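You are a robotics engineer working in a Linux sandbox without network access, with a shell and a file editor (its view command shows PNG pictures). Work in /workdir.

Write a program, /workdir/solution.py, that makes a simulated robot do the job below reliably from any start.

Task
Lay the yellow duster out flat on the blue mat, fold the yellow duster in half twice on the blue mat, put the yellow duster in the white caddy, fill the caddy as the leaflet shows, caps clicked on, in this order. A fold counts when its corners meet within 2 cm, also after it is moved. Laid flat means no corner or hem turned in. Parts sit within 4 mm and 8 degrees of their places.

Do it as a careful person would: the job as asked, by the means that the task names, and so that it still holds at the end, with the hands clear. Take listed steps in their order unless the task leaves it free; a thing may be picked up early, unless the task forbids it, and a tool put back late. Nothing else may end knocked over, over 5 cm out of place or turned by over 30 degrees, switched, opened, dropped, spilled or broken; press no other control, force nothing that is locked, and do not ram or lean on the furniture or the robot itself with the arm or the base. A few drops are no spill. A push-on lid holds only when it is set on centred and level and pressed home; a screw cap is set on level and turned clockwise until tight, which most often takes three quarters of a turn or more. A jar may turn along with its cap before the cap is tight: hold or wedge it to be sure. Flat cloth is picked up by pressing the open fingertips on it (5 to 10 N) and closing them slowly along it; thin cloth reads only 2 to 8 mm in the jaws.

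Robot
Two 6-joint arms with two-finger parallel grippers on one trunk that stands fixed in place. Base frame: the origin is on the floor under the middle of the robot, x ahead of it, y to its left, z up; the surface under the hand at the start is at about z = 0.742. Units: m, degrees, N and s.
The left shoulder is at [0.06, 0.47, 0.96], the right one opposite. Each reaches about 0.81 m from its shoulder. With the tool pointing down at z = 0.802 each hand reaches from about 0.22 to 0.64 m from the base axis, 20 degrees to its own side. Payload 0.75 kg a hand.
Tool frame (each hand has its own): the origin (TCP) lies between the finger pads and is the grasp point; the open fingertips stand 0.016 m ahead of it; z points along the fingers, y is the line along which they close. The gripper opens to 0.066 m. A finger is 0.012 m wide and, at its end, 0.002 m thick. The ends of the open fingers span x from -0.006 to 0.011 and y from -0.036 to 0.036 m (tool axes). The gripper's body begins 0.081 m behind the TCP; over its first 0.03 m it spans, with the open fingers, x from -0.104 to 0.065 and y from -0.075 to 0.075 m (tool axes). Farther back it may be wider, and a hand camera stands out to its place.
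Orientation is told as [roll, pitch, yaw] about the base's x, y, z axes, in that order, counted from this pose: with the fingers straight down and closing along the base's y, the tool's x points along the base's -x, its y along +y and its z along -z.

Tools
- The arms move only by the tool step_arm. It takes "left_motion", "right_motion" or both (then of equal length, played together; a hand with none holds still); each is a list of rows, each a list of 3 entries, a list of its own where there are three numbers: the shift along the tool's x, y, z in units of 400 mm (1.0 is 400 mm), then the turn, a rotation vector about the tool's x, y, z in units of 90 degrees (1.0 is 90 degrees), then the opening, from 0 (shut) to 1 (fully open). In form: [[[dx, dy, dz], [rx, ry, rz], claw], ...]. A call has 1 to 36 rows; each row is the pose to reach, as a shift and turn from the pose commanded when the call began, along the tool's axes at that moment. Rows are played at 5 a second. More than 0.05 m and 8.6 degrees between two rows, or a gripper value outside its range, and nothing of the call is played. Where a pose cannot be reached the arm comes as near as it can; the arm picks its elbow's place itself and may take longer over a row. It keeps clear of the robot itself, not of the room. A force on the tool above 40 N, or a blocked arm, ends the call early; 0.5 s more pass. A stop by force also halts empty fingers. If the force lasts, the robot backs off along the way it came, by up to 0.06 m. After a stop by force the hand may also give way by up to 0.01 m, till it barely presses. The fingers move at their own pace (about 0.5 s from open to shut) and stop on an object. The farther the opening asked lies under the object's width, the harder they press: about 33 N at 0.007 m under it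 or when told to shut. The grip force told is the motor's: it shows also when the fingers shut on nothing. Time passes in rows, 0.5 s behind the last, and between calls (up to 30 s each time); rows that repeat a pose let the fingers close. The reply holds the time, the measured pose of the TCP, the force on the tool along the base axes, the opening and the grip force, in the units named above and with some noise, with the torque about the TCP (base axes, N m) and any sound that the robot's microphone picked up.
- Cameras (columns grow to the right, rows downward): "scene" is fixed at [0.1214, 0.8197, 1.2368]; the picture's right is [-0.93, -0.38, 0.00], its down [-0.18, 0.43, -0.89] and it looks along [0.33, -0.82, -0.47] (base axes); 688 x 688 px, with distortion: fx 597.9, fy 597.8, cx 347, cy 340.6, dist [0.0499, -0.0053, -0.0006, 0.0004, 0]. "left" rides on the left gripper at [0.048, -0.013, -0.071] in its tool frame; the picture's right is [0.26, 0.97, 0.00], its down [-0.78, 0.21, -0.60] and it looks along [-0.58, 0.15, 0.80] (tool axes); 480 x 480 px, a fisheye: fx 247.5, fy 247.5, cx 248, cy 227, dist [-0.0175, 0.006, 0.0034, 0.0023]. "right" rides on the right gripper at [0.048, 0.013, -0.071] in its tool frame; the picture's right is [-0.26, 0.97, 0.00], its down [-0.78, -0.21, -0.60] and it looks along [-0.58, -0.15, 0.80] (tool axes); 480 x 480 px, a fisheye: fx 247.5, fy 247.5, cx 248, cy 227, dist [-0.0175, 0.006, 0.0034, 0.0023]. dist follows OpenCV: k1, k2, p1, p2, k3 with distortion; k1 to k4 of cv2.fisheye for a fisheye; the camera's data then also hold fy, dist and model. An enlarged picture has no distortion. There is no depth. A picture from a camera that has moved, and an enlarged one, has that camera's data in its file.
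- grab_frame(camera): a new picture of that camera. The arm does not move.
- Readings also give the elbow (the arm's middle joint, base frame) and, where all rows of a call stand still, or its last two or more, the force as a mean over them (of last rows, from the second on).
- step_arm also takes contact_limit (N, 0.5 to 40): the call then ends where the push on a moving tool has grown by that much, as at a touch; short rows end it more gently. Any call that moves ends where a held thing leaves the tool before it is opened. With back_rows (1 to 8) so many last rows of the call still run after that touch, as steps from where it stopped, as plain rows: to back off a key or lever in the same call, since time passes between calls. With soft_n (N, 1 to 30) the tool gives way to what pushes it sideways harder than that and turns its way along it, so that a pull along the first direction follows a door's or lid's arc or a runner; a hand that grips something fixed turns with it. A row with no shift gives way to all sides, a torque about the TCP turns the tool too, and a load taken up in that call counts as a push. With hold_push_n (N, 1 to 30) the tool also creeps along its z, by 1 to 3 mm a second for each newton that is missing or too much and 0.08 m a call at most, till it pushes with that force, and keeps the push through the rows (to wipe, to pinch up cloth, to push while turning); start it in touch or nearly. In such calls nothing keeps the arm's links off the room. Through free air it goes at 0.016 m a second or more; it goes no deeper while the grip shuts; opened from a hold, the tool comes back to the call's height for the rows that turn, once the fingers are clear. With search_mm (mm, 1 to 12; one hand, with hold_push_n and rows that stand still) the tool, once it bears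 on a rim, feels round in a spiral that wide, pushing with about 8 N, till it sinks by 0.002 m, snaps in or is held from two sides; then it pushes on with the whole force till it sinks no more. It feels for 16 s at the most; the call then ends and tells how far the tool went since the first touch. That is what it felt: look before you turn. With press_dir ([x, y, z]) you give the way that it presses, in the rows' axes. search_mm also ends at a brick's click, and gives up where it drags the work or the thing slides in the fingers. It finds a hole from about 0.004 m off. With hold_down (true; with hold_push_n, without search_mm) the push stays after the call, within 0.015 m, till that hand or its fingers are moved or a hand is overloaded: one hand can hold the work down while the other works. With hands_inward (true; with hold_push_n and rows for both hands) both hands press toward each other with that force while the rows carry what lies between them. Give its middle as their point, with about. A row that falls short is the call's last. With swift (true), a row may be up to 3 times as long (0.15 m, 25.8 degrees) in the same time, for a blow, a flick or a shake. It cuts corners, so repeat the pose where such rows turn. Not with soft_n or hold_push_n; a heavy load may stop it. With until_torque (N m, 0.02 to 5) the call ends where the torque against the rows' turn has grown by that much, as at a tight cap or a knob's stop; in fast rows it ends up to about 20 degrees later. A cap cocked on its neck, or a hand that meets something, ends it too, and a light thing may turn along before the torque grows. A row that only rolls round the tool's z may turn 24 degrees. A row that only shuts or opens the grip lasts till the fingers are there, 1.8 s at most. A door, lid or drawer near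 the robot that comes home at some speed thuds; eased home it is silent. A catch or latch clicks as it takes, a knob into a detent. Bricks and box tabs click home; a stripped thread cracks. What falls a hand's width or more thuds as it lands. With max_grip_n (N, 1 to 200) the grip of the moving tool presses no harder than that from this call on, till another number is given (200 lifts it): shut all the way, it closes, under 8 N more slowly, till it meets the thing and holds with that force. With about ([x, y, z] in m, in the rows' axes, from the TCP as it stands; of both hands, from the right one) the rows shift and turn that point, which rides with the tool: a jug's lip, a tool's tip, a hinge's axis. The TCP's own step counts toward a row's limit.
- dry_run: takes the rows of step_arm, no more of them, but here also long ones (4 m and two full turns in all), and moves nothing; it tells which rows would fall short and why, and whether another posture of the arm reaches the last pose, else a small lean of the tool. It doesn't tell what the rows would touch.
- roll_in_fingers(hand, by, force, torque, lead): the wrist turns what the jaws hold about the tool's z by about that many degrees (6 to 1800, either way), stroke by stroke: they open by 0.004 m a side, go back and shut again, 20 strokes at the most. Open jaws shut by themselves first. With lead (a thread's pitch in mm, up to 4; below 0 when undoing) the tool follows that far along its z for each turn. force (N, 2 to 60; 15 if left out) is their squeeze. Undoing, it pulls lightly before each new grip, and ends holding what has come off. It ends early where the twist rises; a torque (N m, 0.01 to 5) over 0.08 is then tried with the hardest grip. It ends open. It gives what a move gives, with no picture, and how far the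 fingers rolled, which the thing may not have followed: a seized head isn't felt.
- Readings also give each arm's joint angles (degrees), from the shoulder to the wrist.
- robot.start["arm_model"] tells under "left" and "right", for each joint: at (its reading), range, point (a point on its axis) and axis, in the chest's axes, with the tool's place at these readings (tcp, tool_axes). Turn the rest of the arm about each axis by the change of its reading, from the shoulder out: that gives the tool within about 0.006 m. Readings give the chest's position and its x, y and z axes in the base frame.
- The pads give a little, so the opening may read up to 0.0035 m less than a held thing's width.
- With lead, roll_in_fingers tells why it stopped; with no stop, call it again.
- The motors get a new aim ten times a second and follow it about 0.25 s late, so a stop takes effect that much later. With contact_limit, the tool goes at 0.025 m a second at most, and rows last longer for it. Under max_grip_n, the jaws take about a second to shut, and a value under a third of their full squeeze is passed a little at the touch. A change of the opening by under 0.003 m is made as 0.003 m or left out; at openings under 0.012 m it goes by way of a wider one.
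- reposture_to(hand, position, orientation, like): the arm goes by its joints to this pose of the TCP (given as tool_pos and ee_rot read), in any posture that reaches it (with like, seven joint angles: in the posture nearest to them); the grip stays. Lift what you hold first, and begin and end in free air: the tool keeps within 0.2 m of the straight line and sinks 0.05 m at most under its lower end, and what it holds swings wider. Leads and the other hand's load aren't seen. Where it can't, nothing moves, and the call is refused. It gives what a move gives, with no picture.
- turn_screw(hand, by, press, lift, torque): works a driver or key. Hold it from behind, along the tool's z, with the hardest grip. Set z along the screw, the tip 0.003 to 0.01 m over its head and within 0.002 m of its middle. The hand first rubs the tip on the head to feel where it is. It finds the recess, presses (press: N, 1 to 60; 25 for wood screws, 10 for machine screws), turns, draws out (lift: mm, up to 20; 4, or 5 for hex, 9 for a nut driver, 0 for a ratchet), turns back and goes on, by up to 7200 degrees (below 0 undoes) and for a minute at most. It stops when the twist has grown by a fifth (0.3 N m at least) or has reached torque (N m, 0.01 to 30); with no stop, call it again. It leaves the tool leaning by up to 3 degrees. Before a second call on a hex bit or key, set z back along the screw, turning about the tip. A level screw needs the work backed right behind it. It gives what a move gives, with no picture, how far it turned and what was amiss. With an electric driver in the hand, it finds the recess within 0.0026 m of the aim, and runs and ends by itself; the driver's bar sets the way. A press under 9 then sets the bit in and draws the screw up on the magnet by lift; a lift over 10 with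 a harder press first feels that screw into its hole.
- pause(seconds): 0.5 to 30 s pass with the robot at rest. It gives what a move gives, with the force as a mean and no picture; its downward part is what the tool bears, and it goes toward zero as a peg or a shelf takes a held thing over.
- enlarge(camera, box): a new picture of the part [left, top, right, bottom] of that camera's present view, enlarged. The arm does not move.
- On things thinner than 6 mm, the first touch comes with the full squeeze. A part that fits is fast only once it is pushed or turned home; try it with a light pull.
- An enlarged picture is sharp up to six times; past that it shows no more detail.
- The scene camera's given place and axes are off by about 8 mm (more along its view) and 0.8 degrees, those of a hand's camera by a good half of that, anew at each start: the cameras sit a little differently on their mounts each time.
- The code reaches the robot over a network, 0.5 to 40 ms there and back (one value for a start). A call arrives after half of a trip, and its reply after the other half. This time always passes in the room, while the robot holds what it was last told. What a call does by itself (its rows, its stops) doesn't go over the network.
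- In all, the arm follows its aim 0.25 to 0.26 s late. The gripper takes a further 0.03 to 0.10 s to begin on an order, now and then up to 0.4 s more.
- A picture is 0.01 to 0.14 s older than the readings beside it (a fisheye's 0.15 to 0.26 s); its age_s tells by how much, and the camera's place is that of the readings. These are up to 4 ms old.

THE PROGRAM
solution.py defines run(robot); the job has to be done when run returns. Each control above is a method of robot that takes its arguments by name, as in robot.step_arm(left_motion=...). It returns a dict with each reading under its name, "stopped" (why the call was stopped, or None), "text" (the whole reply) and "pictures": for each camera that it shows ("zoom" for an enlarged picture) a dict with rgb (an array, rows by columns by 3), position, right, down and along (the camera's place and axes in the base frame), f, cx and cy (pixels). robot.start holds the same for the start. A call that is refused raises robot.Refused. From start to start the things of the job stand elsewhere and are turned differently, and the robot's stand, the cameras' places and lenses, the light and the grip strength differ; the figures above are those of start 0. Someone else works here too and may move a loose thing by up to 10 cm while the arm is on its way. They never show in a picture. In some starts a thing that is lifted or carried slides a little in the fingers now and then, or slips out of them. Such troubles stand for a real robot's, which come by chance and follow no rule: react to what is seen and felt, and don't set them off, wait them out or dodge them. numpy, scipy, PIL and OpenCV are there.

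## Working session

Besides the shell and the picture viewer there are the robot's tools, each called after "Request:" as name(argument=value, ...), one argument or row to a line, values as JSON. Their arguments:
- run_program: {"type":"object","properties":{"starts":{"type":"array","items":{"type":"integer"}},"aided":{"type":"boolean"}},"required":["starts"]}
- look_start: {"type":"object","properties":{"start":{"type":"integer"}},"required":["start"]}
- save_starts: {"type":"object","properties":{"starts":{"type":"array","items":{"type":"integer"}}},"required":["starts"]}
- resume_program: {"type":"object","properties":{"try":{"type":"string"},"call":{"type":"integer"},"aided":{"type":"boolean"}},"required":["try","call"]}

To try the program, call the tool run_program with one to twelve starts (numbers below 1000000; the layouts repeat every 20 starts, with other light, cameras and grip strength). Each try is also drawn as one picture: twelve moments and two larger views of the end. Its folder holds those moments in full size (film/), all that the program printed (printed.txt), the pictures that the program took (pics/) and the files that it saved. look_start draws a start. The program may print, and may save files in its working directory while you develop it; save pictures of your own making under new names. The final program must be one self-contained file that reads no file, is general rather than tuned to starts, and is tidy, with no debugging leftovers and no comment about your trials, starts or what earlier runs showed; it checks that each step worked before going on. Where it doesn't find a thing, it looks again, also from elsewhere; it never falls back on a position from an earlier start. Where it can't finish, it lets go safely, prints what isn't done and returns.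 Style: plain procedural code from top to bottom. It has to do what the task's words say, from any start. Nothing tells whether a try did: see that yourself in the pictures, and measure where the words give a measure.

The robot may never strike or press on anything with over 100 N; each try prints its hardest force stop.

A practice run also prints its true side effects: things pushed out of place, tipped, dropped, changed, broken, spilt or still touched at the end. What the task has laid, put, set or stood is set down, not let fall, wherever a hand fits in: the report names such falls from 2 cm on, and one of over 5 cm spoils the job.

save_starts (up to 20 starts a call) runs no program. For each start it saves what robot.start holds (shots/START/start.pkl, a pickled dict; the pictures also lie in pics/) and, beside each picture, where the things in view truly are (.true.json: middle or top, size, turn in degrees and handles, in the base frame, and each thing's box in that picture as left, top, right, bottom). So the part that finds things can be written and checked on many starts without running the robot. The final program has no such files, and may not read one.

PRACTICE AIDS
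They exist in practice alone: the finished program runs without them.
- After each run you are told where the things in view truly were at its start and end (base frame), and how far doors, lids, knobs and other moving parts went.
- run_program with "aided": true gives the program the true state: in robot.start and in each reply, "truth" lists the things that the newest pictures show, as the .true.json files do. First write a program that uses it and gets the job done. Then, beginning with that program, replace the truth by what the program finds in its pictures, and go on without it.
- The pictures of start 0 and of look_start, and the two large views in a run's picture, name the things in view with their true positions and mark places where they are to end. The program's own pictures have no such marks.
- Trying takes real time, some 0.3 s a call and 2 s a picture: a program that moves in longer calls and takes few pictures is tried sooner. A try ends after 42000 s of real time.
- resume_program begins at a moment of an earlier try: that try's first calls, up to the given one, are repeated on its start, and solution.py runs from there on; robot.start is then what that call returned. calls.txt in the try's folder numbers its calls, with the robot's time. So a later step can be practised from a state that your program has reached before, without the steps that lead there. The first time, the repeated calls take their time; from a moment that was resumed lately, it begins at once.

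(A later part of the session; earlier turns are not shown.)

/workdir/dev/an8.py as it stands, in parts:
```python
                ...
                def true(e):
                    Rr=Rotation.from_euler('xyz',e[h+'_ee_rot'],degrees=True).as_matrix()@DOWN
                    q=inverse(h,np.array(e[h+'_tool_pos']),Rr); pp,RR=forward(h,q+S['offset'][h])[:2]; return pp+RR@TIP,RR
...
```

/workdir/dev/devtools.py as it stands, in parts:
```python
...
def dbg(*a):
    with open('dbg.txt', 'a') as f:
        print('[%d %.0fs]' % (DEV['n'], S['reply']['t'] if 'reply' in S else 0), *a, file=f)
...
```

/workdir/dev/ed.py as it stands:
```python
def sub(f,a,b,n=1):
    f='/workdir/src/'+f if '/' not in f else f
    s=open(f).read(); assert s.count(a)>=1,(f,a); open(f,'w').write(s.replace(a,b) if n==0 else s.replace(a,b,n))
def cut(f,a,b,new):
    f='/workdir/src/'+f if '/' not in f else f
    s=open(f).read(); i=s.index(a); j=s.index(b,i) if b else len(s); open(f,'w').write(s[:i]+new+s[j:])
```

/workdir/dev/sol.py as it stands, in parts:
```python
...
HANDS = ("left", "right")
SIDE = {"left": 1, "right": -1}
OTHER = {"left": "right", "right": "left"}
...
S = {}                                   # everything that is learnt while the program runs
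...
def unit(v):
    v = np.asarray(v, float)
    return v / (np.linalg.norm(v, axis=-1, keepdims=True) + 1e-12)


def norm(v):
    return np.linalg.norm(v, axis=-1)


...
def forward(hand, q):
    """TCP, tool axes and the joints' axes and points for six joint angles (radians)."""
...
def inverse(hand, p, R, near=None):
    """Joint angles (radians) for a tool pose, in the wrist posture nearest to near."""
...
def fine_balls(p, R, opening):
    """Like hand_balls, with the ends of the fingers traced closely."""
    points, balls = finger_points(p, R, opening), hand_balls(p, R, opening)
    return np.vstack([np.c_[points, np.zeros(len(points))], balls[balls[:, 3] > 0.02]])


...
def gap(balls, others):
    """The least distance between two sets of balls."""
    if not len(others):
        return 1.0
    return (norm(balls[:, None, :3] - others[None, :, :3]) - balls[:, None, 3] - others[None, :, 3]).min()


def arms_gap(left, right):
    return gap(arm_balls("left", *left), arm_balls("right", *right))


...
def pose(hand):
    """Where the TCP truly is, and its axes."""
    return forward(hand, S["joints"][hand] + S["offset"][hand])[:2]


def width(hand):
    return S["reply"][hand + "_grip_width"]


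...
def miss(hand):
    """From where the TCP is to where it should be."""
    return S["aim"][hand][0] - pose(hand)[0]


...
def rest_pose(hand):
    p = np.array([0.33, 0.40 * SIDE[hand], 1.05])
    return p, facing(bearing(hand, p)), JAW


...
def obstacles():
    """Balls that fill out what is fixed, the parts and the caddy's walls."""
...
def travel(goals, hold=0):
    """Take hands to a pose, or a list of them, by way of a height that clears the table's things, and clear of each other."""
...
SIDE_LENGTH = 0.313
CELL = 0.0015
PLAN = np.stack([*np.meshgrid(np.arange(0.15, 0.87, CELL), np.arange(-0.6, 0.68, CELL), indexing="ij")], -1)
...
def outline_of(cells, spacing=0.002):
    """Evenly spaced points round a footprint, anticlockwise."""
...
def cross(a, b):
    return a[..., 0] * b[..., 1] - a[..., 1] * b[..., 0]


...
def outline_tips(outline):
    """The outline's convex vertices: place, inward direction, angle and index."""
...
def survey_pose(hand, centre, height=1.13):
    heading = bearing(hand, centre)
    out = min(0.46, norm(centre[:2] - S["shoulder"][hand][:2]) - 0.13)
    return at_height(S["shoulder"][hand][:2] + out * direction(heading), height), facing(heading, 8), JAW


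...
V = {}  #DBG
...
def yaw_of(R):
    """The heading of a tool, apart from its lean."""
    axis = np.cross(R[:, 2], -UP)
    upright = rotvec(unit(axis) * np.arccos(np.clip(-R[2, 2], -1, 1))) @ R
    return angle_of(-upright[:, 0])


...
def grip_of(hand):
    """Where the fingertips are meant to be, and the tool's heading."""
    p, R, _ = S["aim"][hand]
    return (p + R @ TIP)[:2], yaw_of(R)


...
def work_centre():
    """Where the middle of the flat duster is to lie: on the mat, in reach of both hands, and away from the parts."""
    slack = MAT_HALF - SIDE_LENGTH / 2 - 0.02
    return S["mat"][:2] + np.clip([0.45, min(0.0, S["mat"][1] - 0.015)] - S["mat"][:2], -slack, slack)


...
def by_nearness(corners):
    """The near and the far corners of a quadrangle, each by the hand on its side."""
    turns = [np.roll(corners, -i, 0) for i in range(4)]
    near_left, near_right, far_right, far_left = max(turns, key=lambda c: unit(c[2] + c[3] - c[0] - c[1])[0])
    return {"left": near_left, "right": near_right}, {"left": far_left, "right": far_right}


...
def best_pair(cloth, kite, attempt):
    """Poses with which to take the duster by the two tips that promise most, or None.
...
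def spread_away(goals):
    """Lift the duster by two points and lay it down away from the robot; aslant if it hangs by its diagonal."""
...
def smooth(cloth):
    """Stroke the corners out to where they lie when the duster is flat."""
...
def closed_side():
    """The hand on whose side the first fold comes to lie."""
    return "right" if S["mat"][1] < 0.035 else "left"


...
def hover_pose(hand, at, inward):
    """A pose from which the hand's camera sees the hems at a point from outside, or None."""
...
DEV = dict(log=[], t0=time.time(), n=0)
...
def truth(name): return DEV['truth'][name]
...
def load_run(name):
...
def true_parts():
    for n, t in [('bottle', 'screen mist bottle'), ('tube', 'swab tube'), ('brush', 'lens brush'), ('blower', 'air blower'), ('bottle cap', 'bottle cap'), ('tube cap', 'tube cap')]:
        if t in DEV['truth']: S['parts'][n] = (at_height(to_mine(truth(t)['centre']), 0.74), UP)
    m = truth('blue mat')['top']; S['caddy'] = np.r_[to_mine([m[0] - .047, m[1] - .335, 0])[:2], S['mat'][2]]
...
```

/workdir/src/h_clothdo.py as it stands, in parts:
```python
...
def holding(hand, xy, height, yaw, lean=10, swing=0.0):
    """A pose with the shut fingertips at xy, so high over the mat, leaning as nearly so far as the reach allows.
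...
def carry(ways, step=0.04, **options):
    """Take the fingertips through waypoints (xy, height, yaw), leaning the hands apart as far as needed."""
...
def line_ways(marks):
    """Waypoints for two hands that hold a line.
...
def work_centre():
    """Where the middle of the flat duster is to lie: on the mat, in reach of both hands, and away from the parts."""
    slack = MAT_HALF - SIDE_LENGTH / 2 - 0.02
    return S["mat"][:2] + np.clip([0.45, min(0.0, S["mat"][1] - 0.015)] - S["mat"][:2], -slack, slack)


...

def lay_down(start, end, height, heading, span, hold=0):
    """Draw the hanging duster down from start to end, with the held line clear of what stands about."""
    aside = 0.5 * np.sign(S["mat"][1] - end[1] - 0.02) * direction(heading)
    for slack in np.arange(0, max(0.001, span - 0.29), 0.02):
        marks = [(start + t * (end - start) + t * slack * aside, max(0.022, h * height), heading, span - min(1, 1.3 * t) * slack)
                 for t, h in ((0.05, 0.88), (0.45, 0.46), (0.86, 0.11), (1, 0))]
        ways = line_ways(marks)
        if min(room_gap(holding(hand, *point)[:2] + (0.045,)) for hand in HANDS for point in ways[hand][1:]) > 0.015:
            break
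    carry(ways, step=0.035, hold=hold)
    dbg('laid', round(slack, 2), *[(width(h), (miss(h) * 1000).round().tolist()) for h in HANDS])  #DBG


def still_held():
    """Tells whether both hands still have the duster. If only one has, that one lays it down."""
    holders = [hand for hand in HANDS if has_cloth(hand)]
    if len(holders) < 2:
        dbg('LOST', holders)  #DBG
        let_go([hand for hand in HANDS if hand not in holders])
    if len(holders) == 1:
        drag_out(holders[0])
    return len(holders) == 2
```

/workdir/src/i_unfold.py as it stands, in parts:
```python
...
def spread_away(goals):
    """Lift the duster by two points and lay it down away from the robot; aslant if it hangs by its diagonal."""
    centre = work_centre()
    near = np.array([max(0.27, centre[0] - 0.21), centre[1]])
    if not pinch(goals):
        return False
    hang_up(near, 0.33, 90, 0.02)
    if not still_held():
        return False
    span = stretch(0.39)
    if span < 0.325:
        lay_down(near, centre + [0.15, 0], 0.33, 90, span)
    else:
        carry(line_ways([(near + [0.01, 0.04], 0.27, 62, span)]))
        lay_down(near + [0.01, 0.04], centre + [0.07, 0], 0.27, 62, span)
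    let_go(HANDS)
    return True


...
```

```bash
cd /workdir && cat > dev/mock.py <<'E'
# kinematic stand-in for checking cloth code paths offline: python3 dev/mock.py layouts...
import sys,glob; sys.path.insert(0,'/workdir/dev')
import sol
from sol import *
OUT=[]
def mock(k):
    log,vs=load_run('030_start2406'); DEV['truth']={}
    for g in glob.glob('/workdir/shots/%d/**/*.true.json'%k,recursive=True):
        j=json.load(open(g)); j=j if isinstance(j,list) else j.get('things',j)
        for t in j: DEV['truth'].setdefault(t['name']+('2' if t['name']=='white caddy' and 'centre' in t else ''),t)
    S['mat']=np.r_[truth('blue mat')['top'][:2],0]; S['parts']={}; true_parts(); S['adrift']=set(); S.update({'last seen':{},'stowed':set(),'clicks':0})
    if k==18: del S['parts']['blower']
    for h in HANDS: S['offset'][h]*=0; S['aim'][h]=rest_pose(h); S['joints'][h]=inverse(h,*rest_pose(h)[:2]); S['command'][h]=rest_pose(h)[:2]
    S['reply']['t']=0
    def send(rows,**o):
        n=len(next(iter(rows.values()))); S['reply']['t']+=0.5+0.2*n; ob=obstacles()
        for i in range(n):
            for h,r in rows.items():
                p,R,op=r[i]; S['command'][h]=(p,R); q=inverse(h,p,R,S['joints'][h])
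                if np.abs(q-S['joints'][h]).max()>0.6: OUT.append('JUMP %s %s %s'%(h,np.degrees(S['joints'][h]).round(),np.degrees(q).round()))
                if norm(forward(h,q)[0]-p)>0.003: OUT.append('UNREACH %s %s'%(h,p.round(3)))
                if abs(q[3])>1.5 or abs(q[5])>2.97 or not 0.05<q[4]<2.15: OUT.append('WRIST %s %s'%(h,np.degrees(q).round()))
                S['joints'][h]=q; S['reply'][h+'_grip_width']=max(op,0.002); S['reply'][h+'_grip_force']=30
                S['minr']=min(S['minr'],gap(fine_balls(*pose(h),width(h)),ob))
            S['ming']=min(S['ming'],arms_gap(*[(*pose(h),width(h)) for h in HANDS]))
    sol.send=send; sol.command_for=lambda h,q: forward(h,q)[:2]; sol.look=lambda *a:None; sol.tcloth=sol.snap=sol.checkpoint=lambda *a:None
    sol.hem_at=lambda v,near,out: near
    sol.dbg=lambda *a: OUT.append(' '.join(map(str,a))) if a[0] in('short','lean') else OUT.append(str([x[:3] for x in a[1:]])) if a[0]=='nip' else OUT.append('slack %s'%a[1]) if a[0]=='laid' and a[1] else None
def fake(corners):
    c=np.array(corners,float); c=c if cross(c[1]-c[0],c[2]-c[1])>0 else c[::-1]
    cells=np.zeros(PLAN.shape[:2],np.uint8); cv2.fillPoly(cells,[np.round((c-PLAN[0,0])/CELL)[:,::-1].astype(np.int32)],1)
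    o=outline_of(cells); return dict(corners=c,centre=PLAN[cells>0].mean(0),outline=o,tips=outline_tips(o),share=cells.sum()*(CELL/SIDE_LENGTH)**2)
def rect(c,a,b): return fake([c+[-a,b],c+[-a,-b],c+[a,-b],c+[a,b]])
def step(name,f,*a):
    S['ming']=S['minr']=1; travel({h:survey_pose(h,work_centre()) for h in HANDS}); t=S['reply']['t']; OUT.clear(); c=time.time()
    r=f(*a); print(' ',name,r is not False and r is not None,'t %.0f cpu %.1f arms %.0f room %.0f'%(S['reply']['t']-t,time.time()-c,1000*S['ming'],1000*S['minr']),'|',' | '.join(dict.fromkeys(OUT))[:330])
if __name__=='__main__':
  V.update(steps=12,unp=4,give=0.008,inset=0.018,open=0.032,mid=0.044,mid_in=0.013,c_in=0.022,c_open=0.034,back=0.033,m_in=0.014,m_open=0.04,inset3=0.025,open3=0.06,put='stack',put_unp=1)
  for k in map(int,sys.argv[1:]):
    mock(k); m=S['mat'][:2]; print('LAYOUT',k,m); c=work_centre(); sq=rect(c,.155,.155)
    h=m+[-.135,.34]
    step('fetch',fetch,fake([h+[.097,-.035],h+[.04,.07],h+[-.06,.06],h+[-.06,-.08]]),unit([1,-.35]),0)
    step('kite',lambda:spread_away(best_pair(fake([c+[.16,.16],c+[-.08,.06],c+[-.13,-.12],c+[.02,-.11]]),True,0)))
    step('tri',lambda:spread_away(best_pair(fake([c+[.17,.185],c+[-.12,.1],c+[-.03,-.185]]),False,0)))
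    step('toward',spread_toward,sq,0)
    step('smooth',lambda:smooth(rect(c,.148,.148)) or 1)
    step('fold1',first_fold,sq); y=grip_of('left')[0][1]; s=np.sign(y); x=max(m[0]-.2193+.015,.275)+.156; st=rect(np.array([x,y-s*.075]),.156,.075)
    lo=OTHER[closed_side()]; near,far=by_nearness(st['corners'])
    for row,sg in ((near,1),(far,-1)):
        g=hover_pose(lo,row[lo],unit([sg,-SIDE[lo]])); print('   hover',g and (round(yaw_of(g[1])),round(np.degrees(np.arccos(-g[1][2,2]))),g[0][2].round(3)),end='')
    print()
    step('fold2',second_fold,st); e=(grip_of('left')[0]+grip_of('right')[0])/2
    for V['put'] in ('stack','closed'): step('put'+V['put'],put_away,rect(e-[.075,0],.075,.075))
E
python3 dev/mock.py 7 8 2 4 1 3 6 18
```

```text
LAYOUT 7 [0.466 0.01 ]
  fetch True t 18 cpu 0.3 arms 52 room 28 | [('l', 18, -22)]
  kite True t 19 cpu 0.5 arms 52 room 11 | [('l', 20, 13), ('r', 18, 30)] | slack 0.1
  tri True t 20 cpu 0.7 arms 52 room 10 | [('l', 18, -28), ('r', 18, 84)] | slack 0.1
  toward True t 20 cpu 0.9 arms 52 room 14 | [('l', 18, -45), ('r', 18, 45)]
  smooth True t 14 cpu 0.8 arms 52 room 25 | 
  fold1 True t 18 cpu 0.6 arms 52 room 26 | [('l', 18, -90), ('r', 18, -90)]
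   hover (-45, 36, np.float64(0.806))   hover None
  fold2 True t 25 cpu 0.8 arms 23 room 15 | [('l', 36, -90), ('r', 24, 90)] | lean 30 1 0.025
  putstack True t 20 cpu 0.4 arms 49 room 5 | [('r', 18, -45)]
  putclosed True t 20 cpu 0.4 arms 52 room 4 | [('r', 18, -45)]
LAYOUT 8 [ 0.466 -0.09 ]
  fetch True t 18 cpu 0.3 arms 112 room 34 | [('l', 18, -22)] | short left [ 0.3   -0.245] 0.44 0.06
  kite True t 19 cpu 0.5 arms 111 room 12 | [('l', 35, -17), ('r', 18, 32)] | slack 0.1
  tri True t 20 cpu 0.8 arms 59 room 10 | [('l', 18, -28), ('r', 18, 84)] | slack 0.1
  toward True t 20 cpu 1.0 arms 108 room 18 | [('l', 18, -45), ('r', 12, 45)]
  smooth True t 14 cpu 0.8 arms 110 room 26 | 
  fold1 True t 17 cpu 0.6 arms 85 room 38 | [('l', 18, -90), ('r', 18, -90)]
   hover (-45, 36, np.float64(0.806))   hover None
  fold2 True t 25 cpu 0.8 arms 23 room 74 | [('l', 30, -90), ('r', 30, 90)] | lean 30 1 0.025
  putstack True t 20 cpu 0.3 arms 69 room 5 | [('r', 18, -45)]
  putclosed True t 21 cpu 0.3 arms 112 room 4 | [('r', 18, -45)]
LAYOUT 2 [0.466 0.11 ]
  fetch True t 18 cpu 0.3 arms 87 room 37 | [('l', 18, -22)]
  kite True t 19 cpu 0.5 arms 87 room 21 | [('l', 13, -107), ('r', 18, 32)] | slack 0.04
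  tri True t 20 cpu 0.8 arms 61 room 6 | [('l', 18, -28), ('r', 12, 91)] | slack 0.04
  toward True t 20 cpu 1.0 arms 87 room -2 | [('l', 12, -45), ('r', 12, 45)]
  smooth True t 14 cpu 0.8 arms 87 room 5 | 
  fold1 True t 17 cpu 0.6 arms 85 room 14 | [('l', 18, 90), ('r', 18, 90)]
   hover (45, 36, np.float64(0.806))   hover None
  fold2 True t 26 cpu 0.8 arms 23 room 23 | [('l', 30, -90), ('r', 30, 90)] | lean 30 1 0.025
  putstack True t 18 cpu 0.3 arms 45 room 2 | [('r', 12, 53)]
  putclosed True t 19 cpu 0.2 arms 87 room 7 | [('r', 30, 45)]
LAYOUT 4 [0.516 0.01 ]
  fetch True t 18 cpu 0.3 arms 72 room 21 | [('l', 27, -37)] | JUMP left [ 15.  22. 126.  55.  12. -74.] [ 17.  18. 122.  22.  19. -39.]
  kite True t 19 cpu 0.6 arms 72 room 12 | [('l', 28, 13), ('r', 18, 31)] | slack 0.1
  tri True t 20 cpu 0.7 arms 58 room 11 | [('l', 18, -28), ('r', 18, 84)] | slack 0.1
  toward True t 20 cpu 1.0 arms 72 room 23 | [('l', 18, -45), ('r', 18, 45)]
  smooth True t 14 cpu 0.8 arms 72 room 25 | 
  fold1 True t 18 cpu 0.6 arms 72 room 20 | [('l', 12, -90), ('r', 18, -90)]
   hover (-45, 36, np.float64(0.806))   hover None
  fold2 True t 25 cpu 0.8 arms 23 room 15 | [('l', 36, -90), ('r', 24, 90)] | lean 30 1 0.025
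  putstack True t 20 cpu 0.3 arms 60 room 5 | [('r', 18, -45)]
  putclosed True t 20 cpu 0.3 arms 72 room 4 | [('r', 18, -45)]
LAYOUT 1 [0.566 0.11 ]
  fetch True t 18 cpu 0.3 arms 128 room 29 | [('l', 24, -22)]
  kite True t 19 cpu 0.4 arms 128 room 22 | [('l', 28, 14), ('r', 18, 32)] | slack 0.04
  tri True t 20 cpu 0.6 arms 57 room 5 | [('l', 18, -28), ('r', 12, 91)] | slack 0.04
  toward True t 20 cpu 0.9 arms 105 room 9 | [('l', 18, -45), ('r', 18, 45)]
  smooth True t 7 cpu 0.5 arms 123 room 19 | 
  fold1 True t 18 cpu 0.5 arms 69 room 13 | [('l', 18, 90), ('r', 18, 90)]
   hover (45, 36, np.float64(0.806))   hover None
  fold2 True t 26 cpu 0.6 arms 25 room 28 | [('l', 18, -90), ('r', 45, 75)] | lean 30 1 0.025
  putstack True t 18 cpu 0.3 arms 45 room 2 | [('r', 12, 52)]
  putclosed True t 19 cpu 0.2 arms 128 room 7 | [('r', 32, 45)]
LAYOUT 3 [ 0.566 -0.04 ]
  fetch True t 18 cpu 0.3 arms 122 room 24 | [('l', 18, -22)] | short left [ 0.386 -0.195] 0.44 0.05
  kite True t 20 cpu 0.4 arms 122 room 13 | [('l', 45, -31), ('r', 18, 32)] | slack 0.1
  tri True t 20 cpu 0.7 arms 57 room 12 | [('l', 18, -28), ('r', 18, 84)] | slack 0.1
  toward True t 20 cpu 0.9 arms 105 room 23 | [('l', 18, -45), ('r', 18, 45)]
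  smooth True t 14 cpu 0.6 arms 121 room 23 | 
  fold1 True t 18 cpu 0.5 arms 69 room 19 | [('l', 18, -90), ('r', 18, -90)]
   hover (-45, 36, np.float64(0.806))   hover None
  fold2 True t 26 cpu 0.6 arms 25 room 34 | [('l', 45, -82), ('r', 18, 90)] | lean 30 1 0.025
  putstack True t 20 cpu 0.3 arms 68 room 4 | [('r', 18, -45)]
  putclosed True t 21 cpu 0.4 arms 122 room 4 | [('r', 18, -45)]
LAYOUT 6 [ 0.516 -0.04 ]
  fetch True t 18 cpu 0.3 arms 85 room 33 | [('l', 18, -22)] | short left [ 0.336 -0.195] 0.44 0.025
  kite True t 19 cpu 0.5 arms 85 room 12 | [('l', 35, -1), ('r', 18, 32)] | slack 0.1
  tri True t 20 cpu 0.6 arms 58 room 11 | [('l', 18, -28), ('r', 18, 84)] | slack 0.1
  toward True t 20 cpu 0.9 arms 85 room 23 | [('l', 18, -45), ('r', 18, 45)]
  smooth True t 14 cpu 0.7 arms 85 room 25 | 
  fold1 True t 18 cpu 0.6 arms 77 room 53 | [('l', 18, -90), ('r', 18, -90)]
   hover (-45, 36, np.float64(0.806))   hover None
  fold2 True t 26 cpu 0.7 arms 23 room 36 | [('l', 30, -90), ('r', 30, 90)] | lean 30 1 0.025
  putstack True t 20 cpu 0.3 arms 64 room 5 | [('r', 18, -45)]
  putclosed True t 21 cpu 0.3 arms 85 room 4 | [('r', 18, -45)]
LAYOUT 18 [0.516 0.06 ]
  fetch True t 18 cpu 0.3 arms 74 room 55 | [('l', 18, -22)]
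  kite True t 19 cpu 0.5 arms 74 room 22 | [('l', 20, 13), ('r', 18, 31)] | slack 0.04
  tri True t 20 cpu 0.7 arms 60 room 6 | [('l', 18, -28), ('r', 12, 91)] | slack 0.04
  toward True t 20 cpu 1.0 arms 74 room 10 | [('l', 18, -45), ('r', 18, 45)]
  smooth True t 14 cpu 0.7 arms 74 room 6 | 
  fold1 True t 18 cpu 0.6 arms 74 room 14 | [('l', 18, 90), ('r', 18, 90)]
   hover (45, 36, np.float64(0.806))   hover None
  fold2 True t 26 cpu 0.7 arms 23 room 33 | [('l', 30, -90), ('r', 30, 90)] | lean 30 1 0.025
  putstack True t 19 cpu 0.3 arms 44 room 2 | [('r', 18, 45)]
  putclosed True t 19 cpu 0.2 arms 74 room 7 | [('r', 30, 45)]
```

```bash
cd /workdir && PYTHONPATH=dev python3 - <<'E'
from ed import *
sub('h_clothdo.py','''    return S["mat"][:2] + np.clip([0.45, min(0.0, S["mat"][1] - 0.015)] - S["mat"][:2], -slack, slack)''','''    return S["mat"][:2] + np.clip([0.45 - S["mat"][0], -0.015 - 0.4 * max(0.0, S["mat"][:2].sum() - 0.6)], -slack, slack)''')
cut('h_clothdo.py','def lay_down(','def still_held(','''def lay_down(start, end, height, heading, span, hold=0):
    """Draw the hanging duster down from start to end, with the held line clear of what stands about."""
    room = obstacles()
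    for slack, aside in [(slack, aside) for slack in np.arange(0, max(0.001, span - 0.29), 0.02) for aside in (0, 0.012, -0.012, 0.024, -0.024)]:
        ways = line_ways([(start + t * (end - start + [0, aside]), max(0.022, h * height), heading, span - min(1, 1.3 * t) * slack)
                          for t, h in ((0.05, 0.88), (0.45, 0.46), (0.86, 0.11), (1, 0))])
        if span < 0.3 or min(gap(fine_balls(*holding(hand, *point)[:2], 0.045), room) for hand in HANDS for point in ways[hand][1:]) > 0.012:
            break
    carry(ways, step=0.035, hold=hold)
    dbg('laid', round(slack + abs(aside), 3), *[(width(h), (miss(h) * 1000).round().tolist()) for h in HANDS])  #DBG


''')
sub('i_unfold.py','centre + [0.07, 0], 0.27','np.array([centre[0] + 0.07, S["mat"][1] - 0.005]), 0.27')
E
python3 build.py dev/e11.py; python3 dev/mock.py 7 2 1 18 | grep -v "fold\|hover\|put"
```

```text
LAYOUT 7 [0.466 0.01 ]
  fetch True t 18 cpu 0.3 arms 52 room 28 | [('l', 18, -22)]
  kite True t 19 cpu 0.5 arms 52 room 16 | [('l', 20, 13), ('r', 18, 30)] | slack 0.032
  tri True t 20 cpu 0.7 arms 52 room 16 | [('l', 18, -28), ('r', 18, 84)] | slack 0.032
  toward True t 20 cpu 0.9 arms 52 room 14 | [('l', 18, -45), ('r', 18, 45)]
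  smooth True t 14 cpu 0.7 arms 52 room 25 | 
LAYOUT 2 [0.466 0.11 ]
  fetch True t 18 cpu 0.3 arms 104 room 37 | [('l', 18, -22)]
  kite True t 19 cpu 0.5 arms 104 room 17 | [('l', 18, 13), ('r', 18, 32)]
  tri True t 20 cpu 0.8 arms 59 room 15 | [('l', 18, -28), ('r', 18, 84)] | slack 0.02
  toward True t 20 cpu 0.9 arms 104 room 14 | [('l', 12, -45), ('r', 18, 45)]
  smooth True t 14 cpu 0.7 arms 104 room 14 | 
LAYOUT 1 [0.566 0.11 ]
  fetch True t 18 cpu 0.3 arms 128 room 29 | [('l', 24, -22)]
  kite True t 19 cpu 0.4 arms 128 room 20 | [('l', 28, 14), ('r', 18, 32)]
  tri True t 20 cpu 0.6 arms 57 room 5 | [('l', 18, -28), ('r', 12, 91)]
  toward True t 20 cpu 0.9 arms 105 room 9 | [('l', 18, -45), ('r', 18, 45)]
  smooth True t 7 cpu 0.5 arms 123 room 19 | 
LAYOUT 18 [0.516 0.06 ]
  fetch True t 18 cpu 0.3 arms 79 room 55 | [('l', 18, -22)]
  kite True t 19 cpu 0.5 arms 79 room 10 | [('l', 33, -91), ('r', 18, 32)]
  tri True t 20 cpu 0.5 arms 58 room 17 | [('l', 18, -28), ('r', 18, 84)]
  toward True t 20 cpu 0.9 arms 79 room 22 | [('l', 18, -45), ('r', 18, 45)]
  smooth True t 14 cpu 0.6 arms 79 room 22 | 
```

Request:
run_program(
  starts=[4087,4108,4122,4144,4161,4183,4206,4238,4240,4273,4285,4317],
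  aided=true,
)

```text
start 4087: the program ran to its end; ended at 309 s after 190 calls; force stops 0; side effects: none; picture: runs/035_start4087/film.png
truly, at the start (base frame, m): yellow duster middle [0.335, 0.326, 0.76], its own corners [[0.4, 0.357, 0.741], [0.457, 0.299, 0.75], [0.268, 0.33, 0.741], [0.336, 0.381, 0.754]], 25% lying open; blue mat top [0.466, 0.01, 0.742], turned -90.0 degrees; white caddy top [0.419, -0.325, 0.745], turned -90.0 degrees; screen mist bottle middle [0.484, 0.277, 0.79], turned 171.0 degrees; swab tube middle [0.519, 0.389, 0.781], turned -162.0 degrees; lens brush middle [0.679, 0.234, 0.783], turned -170.0 degrees; air blower middle [0.573, 0.282, 0.797], turned -75.0 degrees; bottle cap middle [0.709, 0.373, 0.755], turned -32.0 degrees; tube cap middle [0.576, 0.376, 0.747], turned -62.0 degrees; white caddy middle [0.456, -0.325, 0.755], turned -90.0 degrees
truly, at the end (base frame, m): yellow duster middle [0.435, -0.27, 0.768], its own corners [[0.384, -0.207, 0.754], [0.346, -0.392, 0.765], [0.349, -0.395, 0.754], [0.429, -0.157, 0.743]], 24% lying open; blue mat top [0.466, 0.01, 0.742], turned -90.0 degrees; screen mist bottle middle [0.484, 0.277, 0.79], turned 171.0 degrees; swab tube middle [0.519, 0.389, 0.781], turned -162.0 degrees; lens brush middle [0.679, 0.234, 0.783], turned -170.0 degrees; air blower middle [0.573, 0.282, 0.797], turned -75.0 degrees; bottle cap middle [0.709, 0.373, 0.755], turned -32.0 degrees; tube cap middle [0.576, 0.376, 0.747], turned -62.0 degrees; green plug middle [0.312, -0.52, 0.745], turned -90.0 degrees; white caddy middle [0.456, -0.325, 0.755], turned -90.0 degrees; green lead middle [0.446, -0.52, 0.742]; orange plug middle [0.315, -0.565, 0.744], turned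 -90.0 degrees; orange lead middle [0.446, -0.565, 0.742]; yellow plug middle [0.314, -0.61, 0.745], turned -90.0 degrees; yellow lead middle [0.446, -0.61, 0.742]; green plug middle [0.58, -0.52, 0.745], turned -90.0 degrees

start 4108: the program ran to its end; ended at 287 s after 173 calls; force stops 0; side effects: none; picture: runs/035_start4108/film.png
truly, at the start (base frame, m): yellow duster middle [0.329, 0.267, 0.76], its own corners [[0.38, 0.299, 0.741], [0.428, 0.242, 0.743], [0.284, 0.29, 0.787], [0.293, 0.365, 0.741]], 20% lying open; blue mat top [0.466, -0.09, 0.742], turned -90.0 degrees; white caddy top [0.419, -0.425, 0.745], turned -90.0 degrees; screen mist bottle middle [0.674, 0.309, 0.79], turned 121.0 degrees; swab tube middle [0.469, 0.2, 0.781], turned 88.0 degrees; lens brush middle [0.621, 0.323, 0.783], turned -102.0 degrees; air blower middle [0.604, 0.249, 0.797], turned 89.0 degrees; bottle cap middle [0.714, 0.254, 0.755], turned -151.0 degrees; tube cap middle [0.583, 0.164, 0.747], turned -101.0 degrees; white caddy middle [0.456, -0.425, 0.755], turned -90.0 degrees
truly, at the end (base frame, m): yellow duster middle [0.457, -0.365, 0.765], its own corners [[0.443, -0.221, 0.746], [0.349, -0.476, 0.757], [0.342, -0.479, 0.751], [0.416, -0.267, 0.743]], 28% lying open; white caddy top [0.419, -0.425, 0.745], turned -90.0 degrees; screen mist bottle middle [0.674, 0.309, 0.79], turned 121.0 degrees; swab tube middle [0.469, 0.2, 0.781], turned 88.0 degrees; lens brush middle [0.621, 0.323, 0.783], turned -102.0 degrees; air blower middle [0.604, 0.249, 0.797], turned 89.0 degrees; bottle cap middle [0.714, 0.254, 0.755], turned -151.0 degrees; tube cap middle [0.583, 0.164, 0.747], turned -101.0 degrees; white caddy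 middle [0.456, -0.425, 0.755], turned -90.0 degrees; green plug middle [0.312, -0.62, 0.745], turned -90.0 degrees; green lead middle [0.446, -0.62, 0.742]; orange lead middle [0.446, -0.665, 0.742]; green plug middle [0.58, -0.62, 0.745], turned -90.0 degrees; orange plug middle [0.577, -0.665, 0.744], turned -90.0 degrees; yellow plug middle [0.578, -0.71, 0.745], turned -90.0 degrees

start 4122: the program ran to its end; ended at 315 s after 196 calls; force stops 0; side effects: none; picture: runs/035_start4122/film.png
truly, at the start (base frame, m): yellow duster middle [0.333, 0.437, 0.762], its own corners [[0.374, 0.48, 0.741], [0.429, 0.407, 0.744], [0.313, 0.464, 0.794], [0.295, 0.524, 0.741]], 19% lying open; blue mat top [0.466, 0.11, 0.742], turned -90.0 degrees; white caddy top [0.419, -0.225, 0.745], turned -90.0 degrees; screen mist bottle middle [0.646, 0.475, 0.79], turned 6.0 degrees; swab tube middle [0.575, 0.372, 0.781], turned 16.0 degrees; lens brush middle [0.633, 0.334, 0.783], turned 28.0 degrees; air blower middle [0.488, 0.477, 0.797], turned 88.0 degrees; bottle cap middle [0.544, 0.458, 0.755], turned -107.0 degrees; tube cap middle [0.505, 0.374, 0.747], turned -125.0 degrees; white caddy middle [0.456, -0.225, 0.755], turned -90.0 degrees
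truly, at the end (base frame, m): yellow duster middle [0.428, 0.039, 0.749], its own corners [[0.388, -0.084, 0.746], [0.389, -0.075, 0.743], [0.365, 0.113, 0.743], [0.312, 0.082, 0.769]], 36% lying open; blue mat top [0.466, 0.11, 0.742], turned -90.0 degrees; white caddy top [0.419, -0.225, 0.745], turned -90.0 degrees; screen mist bottle middle [0.646, 0.475, 0.79], turned 6.0 degrees; swab tube middle [0.575, 0.372, 0.781], turned 16.0 degrees; lens brush middle [0.633, 0.334, 0.783], turned 28.0 degrees; air blower middle [0.488, 0.477, 0.797], turned 88.0 degrees; bottle cap middle [0.544, 0.458, 0.755], turned -107.0 degrees; tube cap middle [0.505, 0.374, 0.747], turned -125.0 degrees; white caddy middle [0.456, -0.225, 0.755], turned -90.0 degrees; green plug middle [0.312, -0.42, 0.745], turned -90.0 degrees; green plug middle [0.58, -0.42, 0.745], turned -90.0 degrees; orange lead middle [0.446, -0.465, 0.742]; orange plug middle [0.314, -0.465, 0.744], turned -90.0 degrees; orange plug middle [0.577, -0.465, 0.744], turned -90.0 degrees; cleaning kit leaflet middle [0.81, 0.023, 0.873], turned -92.0 degrees

start 4144: the program ran to its end; ended at 416 s after 248 calls; force stops 0; side effects: none; picture: runs/035_start4144/film.png
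truly, at the start (base frame, m): yellow duster middle [0.377, 0.344, 0.763], its own corners [[0.417, 0.397, 0.741], [0.471, 0.322, 0.741], [0.352, 0.367, 0.794], [0.338, 0.429, 0.741]], 18% lying open; blue mat top [0.516, 0.01, 0.742], turned -90.0 degrees; white caddy top [0.469, -0.325, 0.745], turned -90.0 degrees; screen mist bottle middle [0.608, 0.275, 0.79], turned 16.0 degrees; swab tube middle [0.449, 0.261, 0.781], turned 13.0 degrees; lens brush middle [0.52, 0.33, 0.783], turned -29.0 degrees; air blower middle [0.712, 0.345, 0.797], turned 56.0 degrees; bottle cap middle [0.636, 0.366, 0.755], turned 69.0 degrees; tube cap middle [0.582, 0.41, 0.747], turned -145.0 degrees; white caddy middle [0.506, -0.325, 0.755], turned -90.0 degrees
truly, at the end (base frame, m): yellow duster middle [0.497, -0.268, 0.76], its own corners [[0.398, -0.399, 0.754], [0.395, -0.382, 0.749], [0.449, -0.148, 0.743], [0.462, -0.195, 0.743]], 34% lying open; blue mat top [0.516, 0.01, 0.742], turned -90.0 degrees; white caddy top [0.469, -0.325, 0.745], turned -90.0 degrees; screen mist bottle middle [0.608, 0.275, 0.79], turned 16.0 degrees; swab tube middle [0.449, 0.261, 0.781], turned 13.0 degrees; lens brush middle [0.52, 0.33, 0.783], turned -29.0 degrees; air blower middle [0.712, 0.345, 0.797], turned 56.0 degrees; bottle cap middle [0.636, 0.366, 0.755], turned 69.0 degrees; tube cap middle [0.582, 0.41, 0.747], turned -145.0 degrees; green plug middle [0.362, -0.52, 0.745], turned -90.0 degrees; white caddy middle [0.506, -0.325, 0.755], turned -90.0 degrees; green lead middle [0.496, -0.52, 0.742]; orange plug middle [0.365, -0.565, 0.744], turned -90.0 degrees; orange lead middle [0.496, -0.565, 0.742]; yellow plug middle [0.364, -0.61, 0.745], turned -90.0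 degrees; yellow lead middle [0.496, -0.61, 0.742]

start 4161: the program ran to its end; ended at 330 s after 213 calls; force stops 0; side effects: none; picture: runs/035_start4161/film.png
truly, at the start (base frame, m): yellow duster middle [0.426, 0.451, 0.761], its own corners [[0.469, 0.486, 0.741], [0.521, 0.429, 0.743], [0.393, 0.472, 0.794], [0.363, 0.538, 0.742]], 19% lying open; blue mat top [0.566, 0.11, 0.742], turned -90.0 degrees; white caddy top [0.519, -0.225, 0.745], turned -90.0 degrees; screen mist bottle middle [0.572, 0.397, 0.79], turned 58.0 degrees; swab tube middle [0.649, 0.429, 0.781], turned -156.0 degrees; lens brush middle [0.647, 0.492, 0.783], turned -173.0 degrees; air blower middle [0.758, 0.528, 0.797], turned -164.0 degrees; bottle cap middle [0.671, 0.367, 0.755], turned 152.0 degrees; tube cap middle [0.742, 0.429, 0.747], turned -61.0 degrees; white caddy middle [0.556, -0.225, 0.755], turned -90.0 degrees
truly, at the end (base frame, m): yellow duster middle [0.52, 0.127, 0.747], its own corners [[0.664, 0.046, 0.743], [0.666, 0.058, 0.758], [0.376, 0.054, 0.743], [0.369, 0.061, 0.743]], 47% lying open; blue mat top [0.566, 0.11, 0.742], turned -90.0 degrees; white caddy top [0.519, -0.225, 0.745], turned -90.0 degrees; screen mist bottle middle [0.572, 0.397, 0.79], turned 58.0 degrees; swab tube middle [0.649, 0.429, 0.781], turned -156.0 degrees; lens brush middle [0.647, 0.492, 0.783], turned -173.0 degrees; air blower middle [0.758, 0.528, 0.797], turned -164.0 degrees; bottle cap middle [0.671, 0.367, 0.755], turned 152.0 degrees; tube cap middle [0.742, 0.429, 0.747], turned -61.0 degrees; white caddy middle [0.556, -0.225, 0.755], turned -90.0 degrees

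start 4183: the program ran to its end; ended at 234 s after 150 calls; force stops 0; side effects: none; picture: runs/035_start4183/film.png
truly, at the start (base frame, m): yellow duster middle [0.422, 0.28, 0.762], its own corners [[0.469, 0.311, 0.741], [0.525, 0.252, 0.741], [0.407, 0.3, 0.795], [0.402, 0.372, 0.741]], 20% lying open; blue mat top [0.566, -0.04, 0.742], turned -90.0 degrees; white caddy top [0.519, -0.375, 0.745], turned -90.0 degrees; screen mist bottle middle [0.756, 0.314, 0.79], turned -126.0 degrees; swab tube middle [0.642, 0.286, 0.781], turned -137.0 degrees; lens brush middle [0.555, 0.211, 0.783], turned -132.0 degrees; air blower middle [0.572, 0.415, 0.797], turned -18.0 degrees; bottle cap middle [0.634, 0.339, 0.755], turned -23.0 degrees; tube cap middle [0.559, 0.297, 0.747], turned -67.0 degrees; white caddy middle [0.556, -0.375, 0.755], turned -90.0 degrees
truly, at the end (base frame, m): yellow duster middle [0.447, -0.119, 0.753], its own corners [[0.402, -0.009, 0.743], [0.42, 0.011, 0.743], [0.315, -0.19, 0.745], [0.354, -0.107, 0.743]], 35% lying open; blue mat top [0.566, -0.04, 0.742], turned -90.0 degrees; white caddy top [0.519, -0.375, 0.745], turned -90.0 degrees; screen mist bottle middle [0.756, 0.314, 0.79], turned -126.0 degrees; swab tube middle [0.642, 0.286, 0.781], turned -137.0 degrees; lens brush middle [0.555, 0.211, 0.783], turned -132.0 degrees; air blower middle [0.572, 0.415, 0.797], turned -18.0 degrees; bottle cap middle [0.634, 0.339, 0.755], turned -23.0 degrees; tube cap middle [0.559, 0.294, 0.747], turned -73.0 degrees; green plug middle [0.412, -0.57, 0.745], turned -90.0 degrees; white caddy middle [0.556, -0.375, 0.755], turned -90.0 degrees; orange plug middle [0.414, -0.615, 0.744], turned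 -90.0 degrees; yellow plug middle [0.414, -0.66, 0.745], turned -90.0 degrees; green lead middle [0.546, -0.571, 0.742]; orange lead middle [0.546, -0.615, 0.742]

start 4206: the program ran to its end; ended at 433 s after 264 calls; force stops 0; side effects: none; picture: runs/035_start4206/film.png
truly, at the start (base frame, m): yellow duster middle [0.377, 0.298, 0.763], its own corners [[0.417, 0.361, 0.741], [0.469, 0.269, 0.741], [0.351, 0.322, 0.791], [0.288, 0.343, 0.741]], 20% lying open; blue mat top [0.516, -0.04, 0.742], turned -90.0 degrees; white caddy top [0.469, -0.375, 0.745], turned -90.0 degrees; screen mist bottle middle [0.701, 0.258, 0.79], turned -175.0 degrees; swab tube middle [0.556, 0.229, 0.781], turned -33.0 degrees; lens brush middle [0.522, 0.295, 0.783], turned -158.0 degrees; air blower middle [0.624, 0.234, 0.797], turned -145.0 degrees; bottle cap middle [0.701, 0.357, 0.755], turned 58.0 degrees; tube cap middle [0.592, 0.299, 0.747], turned -160.0 degrees; white caddy middle [0.506, -0.375, 0.755], turned -90.0 degrees
truly, at the end (base frame, m): yellow duster middle [0.423, -0.12, 0.751], its own corners [[0.39, 0.002, 0.748], [0.375, -0.162, 0.743], [0.302, -0.177, 0.743], [0.384, -0.011, 0.754]], 34% lying open; blue mat top [0.516, -0.04, 0.742], turned -90.0 degrees; white caddy top [0.469, -0.375, 0.745], turned -90.0 degrees; screen mist bottle middle [0.701, 0.258, 0.79], turned -175.0 degrees; swab tube middle [0.556, 0.229, 0.781], turned -33.0 degrees; lens brush middle [0.522, 0.295, 0.783], turned -158.0 degrees; air blower middle [0.624, 0.234, 0.797], turned -145.0 degrees; bottle cap middle [0.701, 0.357, 0.755], turned 58.0 degrees; tube cap middle [0.592, 0.299, 0.747], turned -160.0 degrees; green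 plug middle [0.362, -0.57, 0.745], turned -90.0 degrees; white caddy middle [0.506, -0.375, 0.755], turned -90.0 degrees; orange plug middle [0.364, -0.615, 0.744], turned -90.0 degrees; green lead middle [0.496, -0.571, 0.742]; yellow plug middle [0.364, -0.66, 0.745], turned -90.0 degrees; orange lead middle [0.496, -0.615, 0.742]; yellow lead middle [0.496, -0.66, 0.742]

start 4238: the program ran to its end; ended at 400 s after 242 calls; force stops 0; side effects: none; picture: runs/035_start4238/film.png
truly, at the start (base frame, m): yellow duster middle [0.383, 0.427, 0.762], its own corners [[0.428, 0.474, 0.741], [0.484, 0.412, 0.749], [0.354, 0.445, 0.794], [0.36, 0.485, 0.741]], 19% lying open; blue mat top [0.516, 0.06, 0.742], turned -90.0 degrees; white caddy top [0.469, -0.275, 0.745], turned -90.0 degrees; screen mist bottle middle [0.712, 0.445, 0.79], turned -162.0 degrees; swab tube middle [0.558, 0.332, 0.781], turned 174.0 degrees; lens brush middle [0.601, 0.416, 0.783], turned 165.0 degrees; air blower middle [0.519, 0.178, 0.799], turned 40.0 degrees; bottle cap middle [0.625, 0.319, 0.755], turned -180.0 degrees; tube cap middle [0.758, 0.378, 0.747], turned 131.0 degrees; white caddy middle [0.506, -0.275, 0.755], turned -90.0 degrees
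truly, at the end (base frame, m): yellow duster middle [0.472, 0.039, 0.746], its own corners [[0.616, -0.124, 0.744], [0.316, -0.099, 0.743], [0.32, 0.192, 0.758], [0.625, 0.194, 0.743]], 91% lying open; blue mat top [0.516, 0.06, 0.742], turned -90.0 degrees; white caddy top [0.469, -0.275, 0.745], turned -90.0 degrees; screen mist bottle middle [0.712, 0.445, 0.79], turned -162.0 degrees; swab tube middle [0.558, 0.332, 0.781], turned 174.0 degrees; lens brush middle [0.601, 0.416, 0.783], turned 165.0 degrees; air blower middle [0.527, 0.465, 0.797], turned 72.0 degrees; bottle cap middle [0.625, 0.319, 0.755], turned -180.0 degrees; tube cap middle [0.758, 0.378, 0.747], turned 131.0 degrees; white caddy middle [0.506, -0.275, 0.755], turned -90.0 degrees
<run_path>.GiveUp: the duster does not lie flat

start 4240: the program ran to its end; ended at 290 s after 175 calls; force stops 0; side effects: none; picture: runs/035_start4240/film.png
truly, at the start (base frame, m): yellow duster middle [0.327, 0.369, 0.758], its own corners [[0.385, 0.414, 0.741], [0.435, 0.328, 0.741], [0.224, 0.361, 0.745], [0.305, 0.459, 0.746]], 26% lying open; blue mat top [0.466, 0.01, 0.742], turned -90.0 degrees; white caddy top [0.419, -0.325, 0.745], turned -90.0 degrees; screen mist bottle middle [0.575, 0.375, 0.79], turned 123.0 degrees; swab tube middle [0.727, 0.25, 0.781], turned -96.0 degrees; lens brush middle [0.638, 0.394, 0.783], turned -24.0 degrees; air blower middle [0.509, 0.355, 0.797], turned -179.0 degrees; bottle cap middle [0.666, 0.273, 0.755], turned -170.0 degrees; tube cap middle [0.523, 0.292, 0.747], turned -34.0 degrees; white caddy middle [0.456, -0.325, 0.755], turned -90.0 degrees
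truly, at the end (base frame, m): yellow duster middle [0.433, -0.315, 0.759], its own corners [[0.375, -0.391, 0.746], [0.377, -0.406, 0.746], [0.366, -0.387, 0.746], [0.389, -0.395, 0.761]], 22% lying open; blue mat top [0.466, 0.01, 0.742], turned -90.0 degrees; white caddy top [0.419, -0.325, 0.745], turned -90.0 degrees; screen mist bottle middle [0.575, 0.375, 0.79], turned 123.0 degrees; swab tube middle [0.727, 0.25, 0.781], turned -96.0 degrees; lens brush middle [0.638, 0.394, 0.783], turned -24.0 degrees; air blower middle [0.509, 0.355, 0.797], turned -179.0 degrees; bottle cap middle [0.666, 0.273, 0.755], turned -170.0 degrees; tube cap middle [0.523, 0.292, 0.747], turned -34.0 degrees; white caddy middle [0.456, -0.325, 0.755], turned -90.0 degrees; green lead middle [0.446, -0.521, 0.742]; green plug middle [0.58, -0.52, 0.745], turned -90.0 degrees; orange plug middle [0.577, -0.565, 0.744], turned -90.0 degrees

start 4273: the program ran to its end; ended at 235 s after 146 calls; force stops 0; side effects: none; picture: runs/035_start4273/film.png
truly, at the start (base frame, m): yellow duster middle [0.328, 0.327, 0.764], its own corners [[0.377, 0.401, 0.741], [0.425, 0.31, 0.744], [0.327, 0.356, 0.798], [0.309, 0.413, 0.741]], 19% lying open; blue mat top [0.466, 0.01, 0.742], turned -90.0 degrees; white caddy top [0.419, -0.325, 0.745], turned -90.0 degrees; screen mist bottle middle [0.534, 0.283, 0.79], turned 88.0 degrees; swab tube middle [0.594, 0.273, 0.781], turned -105.0 degrees; lens brush middle [0.483, 0.314, 0.783], turned -111.0 degrees; air blower middle [0.532, 0.374, 0.797], turned 111.0 degrees; bottle cap middle [0.677, 0.417, 0.755], turned -26.0 degrees; tube cap middle [0.474, 0.258, 0.747], turned -78.0 degrees
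truly, at the end (base frame, m): yellow duster middle [0.449, -0.004, 0.745], its own corners [[0.605, 0.147, 0.743], [0.316, 0.16, 0.747], [0.29, -0.156, 0.749], [0.584, -0.168, 0.743]], 92% lying open; blue mat top [0.466, 0.01, 0.742], turned -90.0 degrees; white caddy top [0.419, -0.325, 0.745], turned -90.0 degrees; screen mist bottle middle [0.534, 0.283, 0.79], turned 88.0 degrees; swab tube middle [0.594, 0.273, 0.781], turned -105.0 degrees; lens brush middle [0.483, 0.314, 0.783], turned -111.0 degrees; air blower middle [0.532, 0.374, 0.797], turned 111.0 degrees; bottle cap middle [0.677, 0.417, 0.755], turned -26.0 degrees; tube cap middle [0.474, 0.258, 0.747], turned -78.0 degrees; cleaning kit leaflet middle [0.808, -0.065, 0.873], turned -89.0 degrees; green plug middle [0.312, -0.52, 0.745], turned -90.0 degrees; white caddy middle [0.456, -0.325, 0.755], turned -90.0 degrees; orange plug middle [0.314, -0.565, 0.744], turned -90.0 degrees; green lead middle [0.446, -0.521, 0.742]; yellow plug middle [0.314, -0.61, 0.745], turned -90.0 degrees; orange lead middle [0.446, -0.565, 0.742]

start 4285: the program ran to its end; ended at 266 s after 161 calls; force stops 0; side effects: none; picture: runs/035_start4285/film.png
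truly, at the start (base frame, m): yellow duster middle [0.328, 0.459, 0.761], its own corners [[0.379, 0.502, 0.741], [0.421, 0.413, 0.741], [0.307, 0.471, 0.794], [0.296, 0.557, 0.741]], 21% lying open; blue mat top [0.466, 0.11, 0.742], turned -90.0 degrees; white caddy top [0.419, -0.225, 0.745], turned -90.0 degrees; screen mist bottle middle [0.716, 0.377, 0.79], turned 71.0 degrees; swab tube middle [0.51, 0.458, 0.781], turned 168.0 degrees; lens brush middle [0.666, 0.54, 0.783], turned -177.0 degrees; air blower middle [0.586, 0.384, 0.797], turned 1.0 degrees; bottle cap middle [0.57, 0.474, 0.755], turned -104.0 degrees; tube cap middle [0.454, 0.386, 0.747], turned -93.0 degrees; white caddy middle [0.456, -0.225, 0.755], turned -90.0 degrees
truly, at the end (base frame, m): yellow duster middle [0.43, -0.221, 0.76], its own corners [[0.362, -0.226, 0.746], [0.311, -0.237, 0.772], [0.348, -0.284, 0.746], [0.38, -0.283, 0.773]], 23% lying open; blue mat top [0.466, 0.11, 0.742], turned -90.0 degrees; screen mist bottle middle [0.716, 0.377, 0.79], turned 71.0 degrees; swab tube middle [0.51, 0.458, 0.781], turned 168.0 degrees; lens brush middle [0.666, 0.54, 0.783], turned -177.0 degrees; air blower middle [0.586, 0.384, 0.797], turned 1.0 degrees; bottle cap middle [0.57, 0.474, 0.755], turned -104.0 degrees; tube cap middle [0.454, 0.386, 0.747], turned -93.0 degrees; white caddy middle [0.456, -0.225, 0.755], turned -90.0 degrees; green lead middle [0.446, -0.421, 0.742]; orange lead middle [0.446, -0.465, 0.742]; yellow lead middle [0.446, -0.51, 0.742]; green plug middle [0.58, -0.42, 0.745], turned -90.0 degrees; orange plug middle [0.577, -0.465, 0.744], turned -90.0 degrees; yellow plug middle [0.578, -0.51, 0.745], turned -90.0 degrees

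start 4317: the program ran to its end; ended at 237 s after 149 calls; force stops 0; side effects: none; picture: runs/035_start4317/film.png
truly, at the start (base frame, m): yellow duster middle [0.367, 0.277, 0.766], its own corners [[0.42, 0.317, 0.741], [0.464, 0.243, 0.741], [0.327, 0.285, 0.802], [0.314, 0.368, 0.741]], 20% lying open; blue mat top [0.516, -0.04, 0.742], turned -90.0 degrees; white caddy top [0.469, -0.375, 0.745], turned -90.0 degrees; screen mist bottle middle [0.608, 0.233, 0.79], turned -59.0 degrees; swab tube middle [0.736, 0.234, 0.781], turned -174.0 degrees; lens brush middle [0.691, 0.312, 0.783], turned 100.0 degrees; air blower middle [0.528, 0.382, 0.797], turned 180.0 degrees; bottle cap middle [0.498, 0.298, 0.755], turned -40.0 degrees; tube cap middle [0.668, 0.263, 0.747], turned 102.0 degrees
truly, at the end (base frame, m): yellow duster middle [0.499, -0.375, 0.758], its own corners [[0.449, -0.437, 0.746], [0.445, -0.457, 0.747], [0.447, -0.44, 0.759], [0.474, -0.422, 0.746]], 21% lying open; blue mat top [0.516, -0.04, 0.742], turned -90.0 degrees; white caddy top [0.469, -0.375, 0.745], turned -90.0 degrees; screen mist bottle middle [0.608, 0.233, 0.79], turned -59.0 degrees; swab tube middle [0.736, 0.234, 0.781], turned -174.0 degrees; lens brush middle [0.691, 0.312, 0.783], turned 100.0 degrees; air blower middle [0.528, 0.382, 0.797], turned 180.0 degrees; bottle cap middle [0.498, 0.298, 0.755], turned -40.0 degrees; tube cap middle [0.668, 0.263, 0.747], turned 102.0 degrees; white caddy middle [0.506, -0.375, 0.755], turned -90.0 degrees; green plug middle [0.362, -0.57, 0.745], turned -90.0 degrees; green lead middle [0.496, -0.57, 0.742]; orange plug middle [0.365, -0.615, 0.744], turned -90.0 degrees; orange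 lead middle [0.496, -0.615, 0.742]; yellow lead middle [0.496, -0.66, 0.742]; green plug middle [0.63, -0.57, 0.745], turned -90.0 degrees
```

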